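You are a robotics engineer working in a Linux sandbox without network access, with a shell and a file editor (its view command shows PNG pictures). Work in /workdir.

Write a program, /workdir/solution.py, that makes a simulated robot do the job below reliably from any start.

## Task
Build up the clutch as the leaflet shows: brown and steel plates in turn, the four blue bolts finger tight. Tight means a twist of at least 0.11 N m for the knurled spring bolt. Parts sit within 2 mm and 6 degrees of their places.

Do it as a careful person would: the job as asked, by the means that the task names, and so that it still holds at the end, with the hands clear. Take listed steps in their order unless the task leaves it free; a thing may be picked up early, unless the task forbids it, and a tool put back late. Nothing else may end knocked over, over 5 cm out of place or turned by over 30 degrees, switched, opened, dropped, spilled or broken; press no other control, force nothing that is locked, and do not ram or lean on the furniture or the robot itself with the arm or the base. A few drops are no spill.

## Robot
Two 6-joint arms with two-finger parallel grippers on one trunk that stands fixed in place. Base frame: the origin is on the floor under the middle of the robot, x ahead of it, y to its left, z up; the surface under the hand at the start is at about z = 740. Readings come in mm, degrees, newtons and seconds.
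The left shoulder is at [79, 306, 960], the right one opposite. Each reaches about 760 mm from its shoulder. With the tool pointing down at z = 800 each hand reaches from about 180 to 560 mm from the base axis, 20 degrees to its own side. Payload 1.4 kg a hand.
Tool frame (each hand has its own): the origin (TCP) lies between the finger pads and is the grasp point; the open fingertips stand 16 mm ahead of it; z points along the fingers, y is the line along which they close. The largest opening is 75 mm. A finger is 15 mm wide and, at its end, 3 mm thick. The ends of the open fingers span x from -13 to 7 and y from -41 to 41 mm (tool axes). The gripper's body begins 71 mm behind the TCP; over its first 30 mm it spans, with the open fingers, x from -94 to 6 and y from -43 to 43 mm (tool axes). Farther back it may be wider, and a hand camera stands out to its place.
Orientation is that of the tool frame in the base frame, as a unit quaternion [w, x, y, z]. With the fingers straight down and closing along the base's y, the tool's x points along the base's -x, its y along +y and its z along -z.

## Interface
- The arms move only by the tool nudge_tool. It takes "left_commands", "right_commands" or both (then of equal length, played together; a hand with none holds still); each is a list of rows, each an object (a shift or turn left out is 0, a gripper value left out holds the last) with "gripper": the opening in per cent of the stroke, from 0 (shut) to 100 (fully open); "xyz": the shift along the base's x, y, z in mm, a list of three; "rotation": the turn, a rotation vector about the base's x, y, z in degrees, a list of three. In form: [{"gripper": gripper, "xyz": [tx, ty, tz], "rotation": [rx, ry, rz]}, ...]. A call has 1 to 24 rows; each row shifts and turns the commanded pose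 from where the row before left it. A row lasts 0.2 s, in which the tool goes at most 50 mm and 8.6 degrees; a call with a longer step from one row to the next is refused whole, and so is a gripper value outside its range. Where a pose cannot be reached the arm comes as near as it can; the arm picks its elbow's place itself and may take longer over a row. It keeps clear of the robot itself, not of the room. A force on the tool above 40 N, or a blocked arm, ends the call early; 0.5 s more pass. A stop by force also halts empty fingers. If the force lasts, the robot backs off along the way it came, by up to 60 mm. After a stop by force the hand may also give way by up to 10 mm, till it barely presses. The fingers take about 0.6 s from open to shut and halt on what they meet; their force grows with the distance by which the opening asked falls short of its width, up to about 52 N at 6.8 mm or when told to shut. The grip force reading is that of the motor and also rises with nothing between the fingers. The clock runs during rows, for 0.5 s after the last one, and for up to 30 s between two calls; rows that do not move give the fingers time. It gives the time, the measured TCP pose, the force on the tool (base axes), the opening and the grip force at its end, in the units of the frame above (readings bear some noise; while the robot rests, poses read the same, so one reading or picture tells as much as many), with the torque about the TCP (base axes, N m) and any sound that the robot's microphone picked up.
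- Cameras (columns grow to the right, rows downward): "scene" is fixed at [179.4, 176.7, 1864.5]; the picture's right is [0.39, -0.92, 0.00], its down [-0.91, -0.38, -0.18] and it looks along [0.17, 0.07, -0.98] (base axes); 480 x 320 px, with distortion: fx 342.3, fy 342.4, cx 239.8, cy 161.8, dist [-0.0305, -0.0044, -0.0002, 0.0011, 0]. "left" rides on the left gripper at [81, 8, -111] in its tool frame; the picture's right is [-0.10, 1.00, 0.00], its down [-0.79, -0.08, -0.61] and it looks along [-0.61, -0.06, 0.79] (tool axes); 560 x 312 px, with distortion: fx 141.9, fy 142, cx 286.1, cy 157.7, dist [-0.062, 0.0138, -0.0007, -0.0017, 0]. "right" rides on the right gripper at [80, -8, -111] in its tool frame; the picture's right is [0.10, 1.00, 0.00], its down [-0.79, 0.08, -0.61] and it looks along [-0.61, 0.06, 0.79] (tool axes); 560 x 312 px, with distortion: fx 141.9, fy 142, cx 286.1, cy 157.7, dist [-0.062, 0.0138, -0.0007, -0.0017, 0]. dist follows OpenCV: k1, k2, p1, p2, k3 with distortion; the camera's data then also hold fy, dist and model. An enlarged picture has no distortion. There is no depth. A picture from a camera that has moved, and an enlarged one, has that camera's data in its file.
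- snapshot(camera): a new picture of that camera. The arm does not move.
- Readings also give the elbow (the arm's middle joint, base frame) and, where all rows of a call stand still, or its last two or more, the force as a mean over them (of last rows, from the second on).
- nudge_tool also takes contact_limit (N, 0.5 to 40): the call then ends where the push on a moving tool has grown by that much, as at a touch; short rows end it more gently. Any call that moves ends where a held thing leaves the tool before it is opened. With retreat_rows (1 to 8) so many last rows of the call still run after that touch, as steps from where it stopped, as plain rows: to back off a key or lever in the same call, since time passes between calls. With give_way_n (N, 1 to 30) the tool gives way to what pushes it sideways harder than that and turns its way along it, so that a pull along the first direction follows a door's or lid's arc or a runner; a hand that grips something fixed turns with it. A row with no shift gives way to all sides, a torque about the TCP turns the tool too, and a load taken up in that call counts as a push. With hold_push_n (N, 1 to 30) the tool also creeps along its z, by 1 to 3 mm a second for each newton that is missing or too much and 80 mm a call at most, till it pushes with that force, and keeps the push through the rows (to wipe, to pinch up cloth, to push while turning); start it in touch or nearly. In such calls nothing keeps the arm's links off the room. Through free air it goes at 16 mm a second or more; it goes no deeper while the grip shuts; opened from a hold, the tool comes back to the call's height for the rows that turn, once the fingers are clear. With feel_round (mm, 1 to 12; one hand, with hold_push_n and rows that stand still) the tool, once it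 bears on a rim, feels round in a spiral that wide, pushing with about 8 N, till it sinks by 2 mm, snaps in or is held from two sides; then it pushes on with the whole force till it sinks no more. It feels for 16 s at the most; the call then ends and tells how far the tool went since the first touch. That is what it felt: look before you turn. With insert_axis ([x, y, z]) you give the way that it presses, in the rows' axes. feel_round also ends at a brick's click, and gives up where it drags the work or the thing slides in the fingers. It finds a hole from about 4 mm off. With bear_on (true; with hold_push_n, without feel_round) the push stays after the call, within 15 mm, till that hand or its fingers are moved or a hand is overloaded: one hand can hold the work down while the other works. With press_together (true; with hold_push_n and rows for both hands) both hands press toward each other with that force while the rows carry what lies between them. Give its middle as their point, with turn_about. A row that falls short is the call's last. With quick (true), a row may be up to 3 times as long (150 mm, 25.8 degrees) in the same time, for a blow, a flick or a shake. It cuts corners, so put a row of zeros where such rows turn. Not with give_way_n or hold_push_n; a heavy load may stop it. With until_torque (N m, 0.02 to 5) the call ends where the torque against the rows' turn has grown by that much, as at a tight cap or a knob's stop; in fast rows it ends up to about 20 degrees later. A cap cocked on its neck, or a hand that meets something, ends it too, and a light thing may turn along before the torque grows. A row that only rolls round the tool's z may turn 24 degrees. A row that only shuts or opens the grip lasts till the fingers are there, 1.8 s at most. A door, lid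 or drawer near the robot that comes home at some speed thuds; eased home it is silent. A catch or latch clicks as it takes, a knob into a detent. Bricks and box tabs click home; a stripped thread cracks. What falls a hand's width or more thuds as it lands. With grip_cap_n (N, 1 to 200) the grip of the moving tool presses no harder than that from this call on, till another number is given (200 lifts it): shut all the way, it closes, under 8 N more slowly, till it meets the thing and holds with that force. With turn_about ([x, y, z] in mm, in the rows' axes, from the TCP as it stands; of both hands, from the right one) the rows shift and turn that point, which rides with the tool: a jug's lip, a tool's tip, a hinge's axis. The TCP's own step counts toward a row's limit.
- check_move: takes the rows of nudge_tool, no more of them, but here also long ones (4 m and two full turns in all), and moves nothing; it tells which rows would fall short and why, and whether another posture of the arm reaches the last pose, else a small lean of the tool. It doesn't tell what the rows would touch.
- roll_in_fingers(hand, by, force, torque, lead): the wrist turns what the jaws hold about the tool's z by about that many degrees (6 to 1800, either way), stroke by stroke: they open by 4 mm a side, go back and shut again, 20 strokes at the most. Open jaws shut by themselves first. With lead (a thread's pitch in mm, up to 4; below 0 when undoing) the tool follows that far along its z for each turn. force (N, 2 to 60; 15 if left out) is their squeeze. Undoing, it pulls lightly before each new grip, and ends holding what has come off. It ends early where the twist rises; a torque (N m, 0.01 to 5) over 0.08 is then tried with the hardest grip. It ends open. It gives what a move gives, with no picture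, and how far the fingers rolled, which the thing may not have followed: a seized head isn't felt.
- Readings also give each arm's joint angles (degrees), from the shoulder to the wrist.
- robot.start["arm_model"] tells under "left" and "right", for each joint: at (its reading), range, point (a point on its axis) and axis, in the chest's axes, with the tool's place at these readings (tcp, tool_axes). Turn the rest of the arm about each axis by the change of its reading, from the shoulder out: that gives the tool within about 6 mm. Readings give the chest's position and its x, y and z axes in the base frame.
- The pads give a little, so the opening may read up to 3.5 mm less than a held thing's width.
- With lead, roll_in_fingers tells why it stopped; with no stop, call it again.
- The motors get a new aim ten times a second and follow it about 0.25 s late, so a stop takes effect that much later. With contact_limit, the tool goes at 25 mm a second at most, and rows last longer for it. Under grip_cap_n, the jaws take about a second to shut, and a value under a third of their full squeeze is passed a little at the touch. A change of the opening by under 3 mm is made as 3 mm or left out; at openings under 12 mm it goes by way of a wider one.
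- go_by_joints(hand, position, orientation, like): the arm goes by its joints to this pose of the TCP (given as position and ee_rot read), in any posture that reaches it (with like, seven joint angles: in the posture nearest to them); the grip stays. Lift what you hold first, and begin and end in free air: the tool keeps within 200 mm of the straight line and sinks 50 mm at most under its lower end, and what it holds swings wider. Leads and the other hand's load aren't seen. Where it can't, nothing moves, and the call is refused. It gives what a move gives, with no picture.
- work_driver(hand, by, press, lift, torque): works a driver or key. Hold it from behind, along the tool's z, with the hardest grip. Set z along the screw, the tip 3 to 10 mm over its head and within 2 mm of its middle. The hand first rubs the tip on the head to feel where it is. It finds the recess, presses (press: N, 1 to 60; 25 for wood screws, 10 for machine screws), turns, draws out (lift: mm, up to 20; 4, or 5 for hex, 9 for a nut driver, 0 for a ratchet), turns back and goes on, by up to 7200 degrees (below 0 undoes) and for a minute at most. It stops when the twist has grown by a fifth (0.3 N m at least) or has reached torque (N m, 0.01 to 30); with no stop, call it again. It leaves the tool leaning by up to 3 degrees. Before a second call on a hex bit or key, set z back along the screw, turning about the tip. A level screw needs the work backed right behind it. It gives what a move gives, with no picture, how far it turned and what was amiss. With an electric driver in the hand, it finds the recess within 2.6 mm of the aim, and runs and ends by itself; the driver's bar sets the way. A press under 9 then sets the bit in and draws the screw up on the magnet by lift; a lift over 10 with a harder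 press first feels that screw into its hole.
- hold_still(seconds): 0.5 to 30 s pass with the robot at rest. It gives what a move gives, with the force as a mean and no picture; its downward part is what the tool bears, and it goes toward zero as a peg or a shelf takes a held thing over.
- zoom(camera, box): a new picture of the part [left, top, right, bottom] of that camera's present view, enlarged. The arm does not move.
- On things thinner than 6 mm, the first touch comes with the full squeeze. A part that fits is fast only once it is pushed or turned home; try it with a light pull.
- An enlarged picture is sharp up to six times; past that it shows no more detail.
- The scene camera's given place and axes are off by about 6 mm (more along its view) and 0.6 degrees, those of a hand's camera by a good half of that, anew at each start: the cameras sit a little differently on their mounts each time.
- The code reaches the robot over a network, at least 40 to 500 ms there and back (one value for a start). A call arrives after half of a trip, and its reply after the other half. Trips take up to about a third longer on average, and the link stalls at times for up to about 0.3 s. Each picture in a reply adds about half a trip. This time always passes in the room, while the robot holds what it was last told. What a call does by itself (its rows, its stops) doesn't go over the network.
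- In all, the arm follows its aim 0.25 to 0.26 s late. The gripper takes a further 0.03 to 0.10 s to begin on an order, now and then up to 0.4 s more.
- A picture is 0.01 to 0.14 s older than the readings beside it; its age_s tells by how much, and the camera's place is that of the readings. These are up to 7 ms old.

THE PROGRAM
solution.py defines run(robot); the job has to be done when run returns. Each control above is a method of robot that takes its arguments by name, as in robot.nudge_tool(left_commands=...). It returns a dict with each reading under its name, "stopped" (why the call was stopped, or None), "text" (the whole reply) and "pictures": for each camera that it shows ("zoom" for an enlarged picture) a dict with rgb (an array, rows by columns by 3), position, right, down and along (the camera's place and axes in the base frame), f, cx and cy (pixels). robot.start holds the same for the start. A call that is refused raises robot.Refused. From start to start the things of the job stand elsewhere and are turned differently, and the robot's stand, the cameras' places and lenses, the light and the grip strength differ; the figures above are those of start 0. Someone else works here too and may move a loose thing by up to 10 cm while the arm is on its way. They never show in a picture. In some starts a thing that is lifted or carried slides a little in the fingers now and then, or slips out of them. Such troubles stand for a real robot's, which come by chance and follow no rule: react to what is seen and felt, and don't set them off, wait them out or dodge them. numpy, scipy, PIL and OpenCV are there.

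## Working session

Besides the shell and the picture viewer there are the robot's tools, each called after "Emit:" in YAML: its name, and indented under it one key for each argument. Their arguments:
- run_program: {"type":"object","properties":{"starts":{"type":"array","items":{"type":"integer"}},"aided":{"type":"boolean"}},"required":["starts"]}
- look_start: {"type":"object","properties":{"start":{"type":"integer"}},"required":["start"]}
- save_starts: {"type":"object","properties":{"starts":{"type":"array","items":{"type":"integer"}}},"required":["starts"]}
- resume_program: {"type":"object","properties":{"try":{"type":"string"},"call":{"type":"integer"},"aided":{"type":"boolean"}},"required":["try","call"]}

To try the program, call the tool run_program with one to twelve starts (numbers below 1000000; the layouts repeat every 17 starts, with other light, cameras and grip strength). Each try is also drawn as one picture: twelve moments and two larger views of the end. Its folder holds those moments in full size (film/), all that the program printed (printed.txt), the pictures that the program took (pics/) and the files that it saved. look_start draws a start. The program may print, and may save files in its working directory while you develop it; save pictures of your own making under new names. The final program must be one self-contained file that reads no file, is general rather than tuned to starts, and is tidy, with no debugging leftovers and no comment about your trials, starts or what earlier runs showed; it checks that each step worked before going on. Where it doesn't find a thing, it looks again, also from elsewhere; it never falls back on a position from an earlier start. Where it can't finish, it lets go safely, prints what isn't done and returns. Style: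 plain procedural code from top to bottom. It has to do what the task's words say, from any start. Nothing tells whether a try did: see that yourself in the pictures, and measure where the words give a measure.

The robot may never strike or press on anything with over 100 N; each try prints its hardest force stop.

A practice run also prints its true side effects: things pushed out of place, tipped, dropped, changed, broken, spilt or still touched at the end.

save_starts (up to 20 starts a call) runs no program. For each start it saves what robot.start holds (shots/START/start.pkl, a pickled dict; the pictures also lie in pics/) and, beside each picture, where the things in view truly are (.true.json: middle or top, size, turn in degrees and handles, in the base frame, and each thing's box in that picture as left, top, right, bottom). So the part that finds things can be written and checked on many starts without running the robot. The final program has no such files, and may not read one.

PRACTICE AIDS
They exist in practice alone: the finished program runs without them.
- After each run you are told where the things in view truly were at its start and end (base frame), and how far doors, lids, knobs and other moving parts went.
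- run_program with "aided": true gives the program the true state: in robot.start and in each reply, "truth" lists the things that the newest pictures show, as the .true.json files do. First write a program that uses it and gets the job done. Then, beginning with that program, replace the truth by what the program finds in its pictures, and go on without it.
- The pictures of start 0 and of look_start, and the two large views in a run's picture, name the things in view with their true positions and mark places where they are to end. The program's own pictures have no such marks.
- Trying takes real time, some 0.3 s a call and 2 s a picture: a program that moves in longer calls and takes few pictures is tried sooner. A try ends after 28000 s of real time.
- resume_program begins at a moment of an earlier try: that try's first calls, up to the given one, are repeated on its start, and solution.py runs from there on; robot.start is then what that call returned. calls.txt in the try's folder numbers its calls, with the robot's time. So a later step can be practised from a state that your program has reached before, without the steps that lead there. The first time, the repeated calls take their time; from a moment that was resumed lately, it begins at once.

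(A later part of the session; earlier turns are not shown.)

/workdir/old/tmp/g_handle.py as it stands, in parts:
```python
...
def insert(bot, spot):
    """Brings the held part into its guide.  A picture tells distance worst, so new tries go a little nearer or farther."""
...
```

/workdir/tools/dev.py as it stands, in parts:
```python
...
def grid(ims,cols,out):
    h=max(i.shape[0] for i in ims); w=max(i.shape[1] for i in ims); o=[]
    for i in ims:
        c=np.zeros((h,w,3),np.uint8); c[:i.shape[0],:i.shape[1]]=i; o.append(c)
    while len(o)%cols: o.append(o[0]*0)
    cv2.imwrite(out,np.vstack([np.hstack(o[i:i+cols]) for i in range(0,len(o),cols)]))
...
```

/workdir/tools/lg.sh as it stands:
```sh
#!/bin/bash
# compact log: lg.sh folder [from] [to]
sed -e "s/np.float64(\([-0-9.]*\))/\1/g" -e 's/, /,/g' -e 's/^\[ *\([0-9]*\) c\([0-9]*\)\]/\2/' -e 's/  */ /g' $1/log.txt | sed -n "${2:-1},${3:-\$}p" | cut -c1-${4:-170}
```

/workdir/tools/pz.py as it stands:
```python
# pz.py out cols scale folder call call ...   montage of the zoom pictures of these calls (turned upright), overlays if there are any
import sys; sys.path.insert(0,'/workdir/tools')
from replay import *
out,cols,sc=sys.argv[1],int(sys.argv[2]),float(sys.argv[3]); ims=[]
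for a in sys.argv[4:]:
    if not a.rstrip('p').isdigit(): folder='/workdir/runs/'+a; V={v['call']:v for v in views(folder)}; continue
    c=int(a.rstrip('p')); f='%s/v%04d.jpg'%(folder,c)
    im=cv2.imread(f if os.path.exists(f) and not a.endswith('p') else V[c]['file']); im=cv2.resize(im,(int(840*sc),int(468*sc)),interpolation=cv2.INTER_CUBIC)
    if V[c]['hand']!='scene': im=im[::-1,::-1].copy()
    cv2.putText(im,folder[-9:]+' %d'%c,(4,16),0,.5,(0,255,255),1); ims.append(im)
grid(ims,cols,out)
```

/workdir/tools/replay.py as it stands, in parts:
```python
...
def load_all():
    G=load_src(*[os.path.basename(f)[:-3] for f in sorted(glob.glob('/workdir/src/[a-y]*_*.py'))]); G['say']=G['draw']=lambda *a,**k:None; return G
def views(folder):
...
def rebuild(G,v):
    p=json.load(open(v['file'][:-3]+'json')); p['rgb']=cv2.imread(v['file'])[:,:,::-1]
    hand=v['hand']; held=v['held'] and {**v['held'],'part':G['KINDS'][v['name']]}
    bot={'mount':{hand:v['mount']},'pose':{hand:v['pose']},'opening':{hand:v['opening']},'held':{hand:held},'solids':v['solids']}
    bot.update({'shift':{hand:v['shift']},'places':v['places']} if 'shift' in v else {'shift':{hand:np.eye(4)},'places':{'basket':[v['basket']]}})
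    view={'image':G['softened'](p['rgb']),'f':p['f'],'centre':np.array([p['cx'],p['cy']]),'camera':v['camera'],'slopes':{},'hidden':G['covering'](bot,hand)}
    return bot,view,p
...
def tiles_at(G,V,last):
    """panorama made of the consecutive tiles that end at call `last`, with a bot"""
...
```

```bash
cd /workdir; for s in 3 7; do echo "== $s"; tools/lg.sh runs/033_start$s 1 220 150 | awk '/DROP steel/{f=1} f' | grep -v -e ' landmark '  -e '^[0-9]* basket [01]' -e 'green tray [01]' -e ' sink ' -e 'find left'| cut -c1-150 | head -44; done
```

```text
== 3
96 DROP steel plate [371.55,-74.96,838.29] 1 9
96 TROUBLE steel plate RuntimeError dropped on purpose
97 LOOSE steel plate [371.55,-74.96,838.29] [([477.0,-103.0,752.0],[751.0,753.0],0),([326.0,-107.0,752.0],[751.0,753.0],0),([323.0,-257.0,752.0],[751.
112 fallen steel plate [(1.0,[329.0,-105.0,11.0],0),(1.0,[329.0,-105.0,11.0],0),(1.0,[329.0,-105.0,11.0],0),(0.2,[321.0,-88.0,48.0],56)]
112 plan left steel plate [503.0,134.0,792.0] w 13.1 head -19 lean 17 20 cost 27 54
115 fallen steel plate [(0.99,[335.0,-113.0,15.0],0),(0.98,[335.0,-113.0,15.0],0),(0.98,[335.0,-113.0,15.0],0),(0.24,[312.0,-101.0,23.0],18)]
115 found steel plate [5.42,-7.37,3.63,0.36,0.12,-0.07] 0.31 0 False
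115 plan left steel plate [503.0,134.0,792.0] w 13.1 head -19 lean 17 20 cost 27 55
117 part 1.0 [1.2,-1.98,0.95,0.03,0.05,-0.0]
117 steer 0.0 aside [-1.21,1.39,0.13] above 12.13 turn 0.16 pressed 0.0
119 part 1.0 [0.28,-0.83,-0.11,0.04,0.05,-0.02]
119 steer 0.0 aside [-1.98,1.48,0.18] above 0.51 turn 0.24 pressed 0.0
121 part 1.0 [0.24,0.08,0.27,-0.02,0.1,0.04]
121 steer 0.0 aside [-0.27,2.24,0.12] above 0.11 turn 0.43 pressed 0.0
123 part 1.0 [0.49,0.87,-1.26,0.1,0.1,0.04]
123 steer 0.0 aside [0.34,-2.01,-0.12] above 4.25 turn 0.14 pressed 2.92
125 part 1.0 [-0.58,-0.89,1.1,-0.0,0.09,-0.03]
125 steer 0.0 aside [-2.0,1.47,0.18] above -0.12 turn 0.47 pressed 0.0
127 part 0.99 [0.49,0.94,-0.67,0.05,0.11,0.04]
127 steer 0.0 aside [1.7,-1.55,-0.17] above 4.32 turn 0.06 pressed 3.51
129 part 1.0 [-0.15,-0.96,0.73,-0.02,0.09,-0.03]
129 steer 0.0 aside [-0.64,1.8,0.12] above -0.58 turn 0.47 pressed 0.0
130 grip 11.6 53.0 [0.16,-1.9,3.92,-0.43,-0.17,0.01]
131 bring left steel plate 0 6.77 [14.31,49.93,72.69,40.84,89.16,-11.86]
134 held 0.95 [2.14,-0.72,0.97,-0.73,0.16,0.28] 11.2
136 held 0.97 [2.07,-0.7,0.95,-0.73,0.15,0.18] 11.2
136 steer 3.5 aside [-3.63,1.31,0.25] above 12.0 turn 0.35 pressed 0.0
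138 held 0.94 [2.01,-0.71,0.9,-0.74,0.18,0.09] 11.2
138 steer 3.5 aside [-0.15,-0.64,-0.0] above 5.07 turn 0.49 pressed 1.72
140 lower 0.0 aside [-0.41,-0.59,0.02] above 3.37 turn 0.42 [2.0,-1.1,10.0]
142 lower -3.0 aside [-0.28,-0.37,0.01] above 2.87 turn 0.48 [0.6,-0.4,13.5]
145 SEAT steel plate 0.1 [0.16,0.27,0.58,-0.16,0.06,0.47]
145 HANG steel plate 1.0 [-0.12,-1.96,16.6,1.68,-0.79,-6.65]
145 tamp 52.42 16 0 [12.22,49.0,18.6] 61.37 1.85
147 steer 4.0 aside [-1.6,-0.7,0.08] above 39.21 turn 0.88 pressed 0.0
149 steer 4.0 aside [-1.5,2.09,0.16] above 5.66 turn 0.96 pressed 1.5
151 steer 4.0 aside [-0.53,0.81,0.06] above 5.55 turn 0.78 pressed 1.5
152 press -1.55 [-0.71,-0.26,0.51] [-1.0,-0.5,3.7]
153 press 2.45 [-0.08,0.28,1.4] [-1.0,0.3,5.9]
154 press 6.45 [0.16,0.52,0.39] [-0.3,-0.9,2.3]
155 press 10.45 [0.19,-0.14,-0.22] [-0.1,0.2,2.0]
156 press 14.45 [0.02,0.5,1.17] [-4.3,1.2,6.5]
157 press 18.45 [0.05,0.25,4.26] [1.6,0.2,13.5]
158 press 22.45 [-0.01,0.69,7.55] [0.3,-0.1,17.5]
== 7
91 DROP steel plate [431.69,-26.88,839.96] 3 10
91 TROUBLE steel plate RuntimeError dropped on purpose
92 LOOSE steel plate [431.69,-26.88,839.96] [([527.0,-103.0,752.0],[751.0,753.0],0),([395.0,-86.0,750.0],[742.0,759.0],6),([373.0,-257.0,752.0],[751.0
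106 fallen steel plate [(1.0,[388.0,-95.0,10.0],6),(1.0,[388.0,-95.0,10.0],6),(1.0,[388.0,-95.0,10.0],6),(1.0,[388.0,-95.0,10.0],6)]
106 plan left steel plate [542.0,121.0,792.0] w 13.1 head -15 lean 23 24 cost 26 55
109 fallen steel plate [(0.99,[387.0,-93.0,10.0],6),(0.99,[387.0,-93.0,10.0],6),(0.99,[387.0,-93.0,10.0],6),(0.38,[364.0,-84.0,22.0],8)]
109 found steel plate [-0.42,1.57,-0.35,-0.06,-0.0,0.11] 5.64 0 False
109 plan left steel plate [542.0,121.0,792.0] w 13.1 head -15 lean 23 24 cost 26 55
111 part 1.0 [-0.52,0.28,-0.39,0.03,0.03,-0.02]
111 steer 0.0 aside [1.15,-0.57,0.03] above 14.28 turn 0.2 pressed 0.0
113 part 1.0 [0.1,0.98,-3.39,0.53,-0.01,0.09]
113 steer 0.0 aside [-0.78,-1.79,0.2] above 11.02 turn 0.47 pressed 4.0
115 part 1.0 [-1.3,2.59,-6.82,1.05,0.48,0.06]
115 steer 0.0 aside [-0.82,-1.76,0.2] above 10.88 turn 0.51 pressed 8.0
115 TROUBLE steel plate RuntimeError the hand comes down on something
116 LOOSE steel plate [431.69,-26.88,839.96] [([527.0,-103.0,751.0],[750.0,752.0],0),([395.0,-86.0,750.0],[742.0,758.0],5),([373.0,-257.0,751.0],[750.
134 fallen steel plate [(1.0,[388.0,-95.0,10.0],6),(1.0,[388.0,-95.0,10.0],6),(1.0,[388.0,-95.0,10.0],6),(1.0,[388.0,-95.0,10.0],6)]
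134 plan left steel plate [542.0,121.0,792.0] w 13.1 head 15 lean 20 24 cost 46 75
137 fallen steel plate [(1.0,[385.0,-99.0,12.0],5),(1.0,[385.0,-99.0,11.0],5),(1.0,[385.0,-99.0,12.0],5),(1.0,[385.0,-99.0,12.0],5)]
137 found steel plate [-2.63,-4.48,0.79,0.06,-0.27,-0.11] 5.41 0 True
137 plan left steel plate [542.0,121.0,792.0] w 13.1 head 15 lean 20 24 cost 46 74
139 part 1.0 [0.18,0.94,-0.35,-4.51,2.93,0.05]
139 steer 0.0 aside [1.11,-0.94,-0.02] above 14.01 turn 0.04 pressed 0.0
141 part 1.0 [-1.63,-0.33,-2.73,-4.09,2.91,-0.09]
141 steer 0.0 aside [0.66,0.3,-0.08] above 10.35 turn 0.11 pressed 4.0
143 part 1.0 [-0.48,1.89,-3.37,-3.86,3.23,0.16]
143 steer 0.0 aside [0.52,0.18,-0.06] above 10.17 turn 0.65 pressed 8.0
143 TROUBLE steel plate RuntimeError the hand comes down on something
144 LOOSE steel plate [431.69,-26.88,839.96] [([527.0,-103.0,751.0],[750.0,752.0],0),([395.0,-86.0,750.0],[742.0,758.0],5),([373.0,-257.0,751.0],[750.
166 fallen steel plate [(1.0,[388.0,-95.0,10.0],6),(1.0,[388.0,-95.0,10.0],6),(1.0,[388.0,-95.0,10.0],6),(1.0,[388.0,-95.0,10.0],6)]
166 plan left steel plate [542.0,121.0,792.0] w 13.1 head -15 lean 47 48 cost 41 97
169 fallen steel plate [(0.97,[389.0,-92.0,10.0],5),(0.97,[389.0,-92.0,10.0],5),(0.97,[389.0,-92.0,10.0],5),(0.41,[395.0,-102.0,7.0],3)]
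169 found steel plate [1.44,2.72,0.3,0.39,-0.17,0.59] 5.16 0 False
169 plan left steel plate [542.0,121.0,792.0] w 13.1 head -15 lean 47 48 cost 40 96
171 part 0.96 [-0.73,0.1,-0.35,-0.01,0.03,0.03]
171 steer 0.0 aside [2.44,1.08,-0.18] above 16.39 turn 0.28 pressed 0.0
173 part 0.93 [-1.2,-0.09,-1.03,0.2,0.04,-0.01]
173 steer 0.0 aside [8.61,-6.3,0.37] above 7.19 turn 2.95 pressed 4.0
175 part 0.95 [0.77,0.04,0.15,0.12,0.06,-0.04]
175 steer 0.0 aside [-7.55,5.1,-0.29] above 7.04 turn 1.81 pressed 0.0
177 part 0.96 [-0.15,-0.19,-0.05,0.07,0.15,-0.07]
177 steer 0.0 aside [3.81,-1.78,0.06] above 13.84 turn 1.15 pressed 0.0
179 part 0.92 [-0.09,0.76,-0.36,0.25,0.09,0.03]
179 steer 0.0 aside [7.35,-5.52,0.32] above 7.21 turn 3.03 pressed 4.0
```

```bash
cd /workdir; python3 tools/pz.py /tmp/a.png 3 0.55 033_start3 129 138 142 145 151 033_start7 109 111 113 141 171 173 175
```

```text
(no output)
```

View /tmp/a.png

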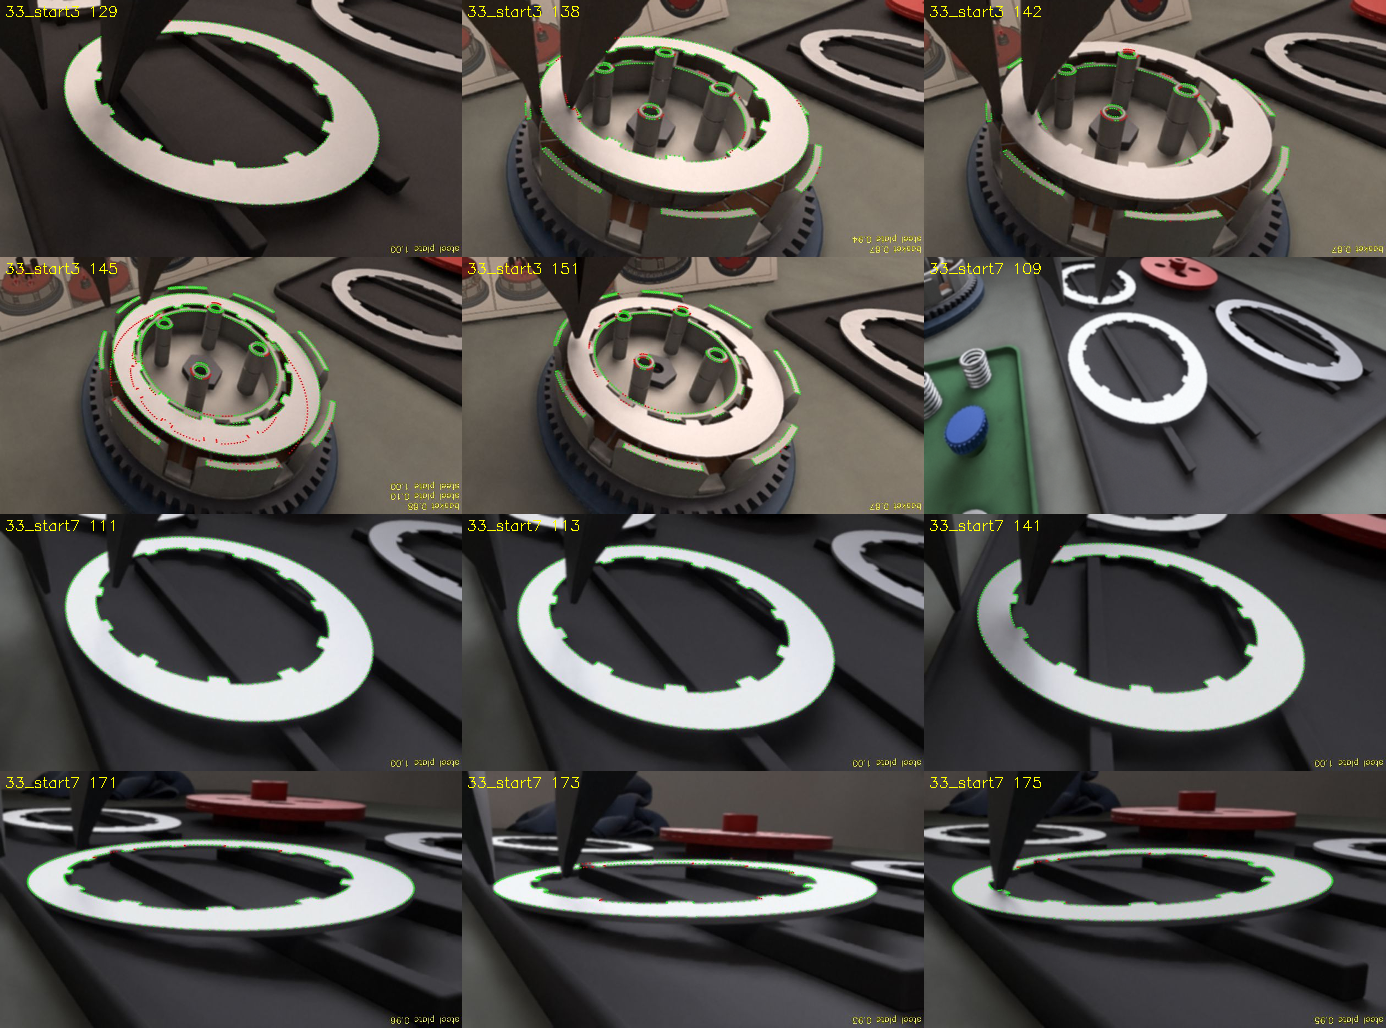

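```bash
cd /workdir; cat > /tmp/s1.py <<'E'
import sys; sys.path.insert(0,'/workdir/tools')
from replay import *
G=load_all(); ims=[]
for s,c in ((1,83),(6,141),(10,62),(8,73)):
    d='/workdir/runs/033_start%d'%s; V=views(d); S=[v for v in V if v['hand']=='scene']
    print(s,[v['call'] for v in S][:60])
    last=[v['call'] for v in S if any('find scene' in l for l in v['log'])][0]
    bot,view=tiles_at(G,V,last); print(view['image'].shape)
    v=min(S,key=lambda v:abs(v['call']-c)); b,w,p=rebuild(G,v); print(w['f'],view['f'])
    if s==1: cv2.imwrite('/tmp/b.png',cv2.resize(view['image'][:,:,::-1],None,fx=.55,fy=.55,interpolation=cv2.INTER_AREA))
    ims.append(cv2.resize(p['rgb'][:,:,::-1],None,fx=1.4,fy=1.4))
grid(ims,2,'/tmp/a.png')
E
python3 /tmp/s1.py
```

```text
1 [6, 7, 8, 9, 10, 11, 12, 13, 14, 15, 16, 17, 18, 19, 20, 21, 22, 23, 24, 25, 26, 27, 28, 29, 30, 31, 32, 64, 65, 82, 83, 132, 133, 185, 186]
(1915, 2882, 3)
714.5 1940.9
6 [6, 7, 8, 9, 10, 11, 12, 13, 14, 15, 16, 17, 18, 19, 20, 21, 22, 23, 24, 25, 26, 27, 28, 29, 30, 31, 32, 33, 34, 35, 70, 71, 87, 88, 140, 141, 283, 284]
(1601, 2878, 3)
879.1 2103.15
10 [7, 8, 9, 10, 11, 12, 13, 14, 15, 16, 17, 18, 19, 20, 21, 22, 23, 24, 25, 26, 27, 28, 29, 62, 63, 108, 109, 163, 164]
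(1920, 2406, 3)
1847.8 2466.6
8 [7, 8, 9, 10, 11, 12, 13, 14, 15, 16, 17, 18, 19, 20, 21, 22, 23, 24, 25, 26, 27, 28, 29, 30, 31, 32, 33, 34, 35, 36, 37, 38, 39, 40, 72, 73, 98, 99, 188, 189]
(1918, 2875, 3)
830.6 2367.0
```

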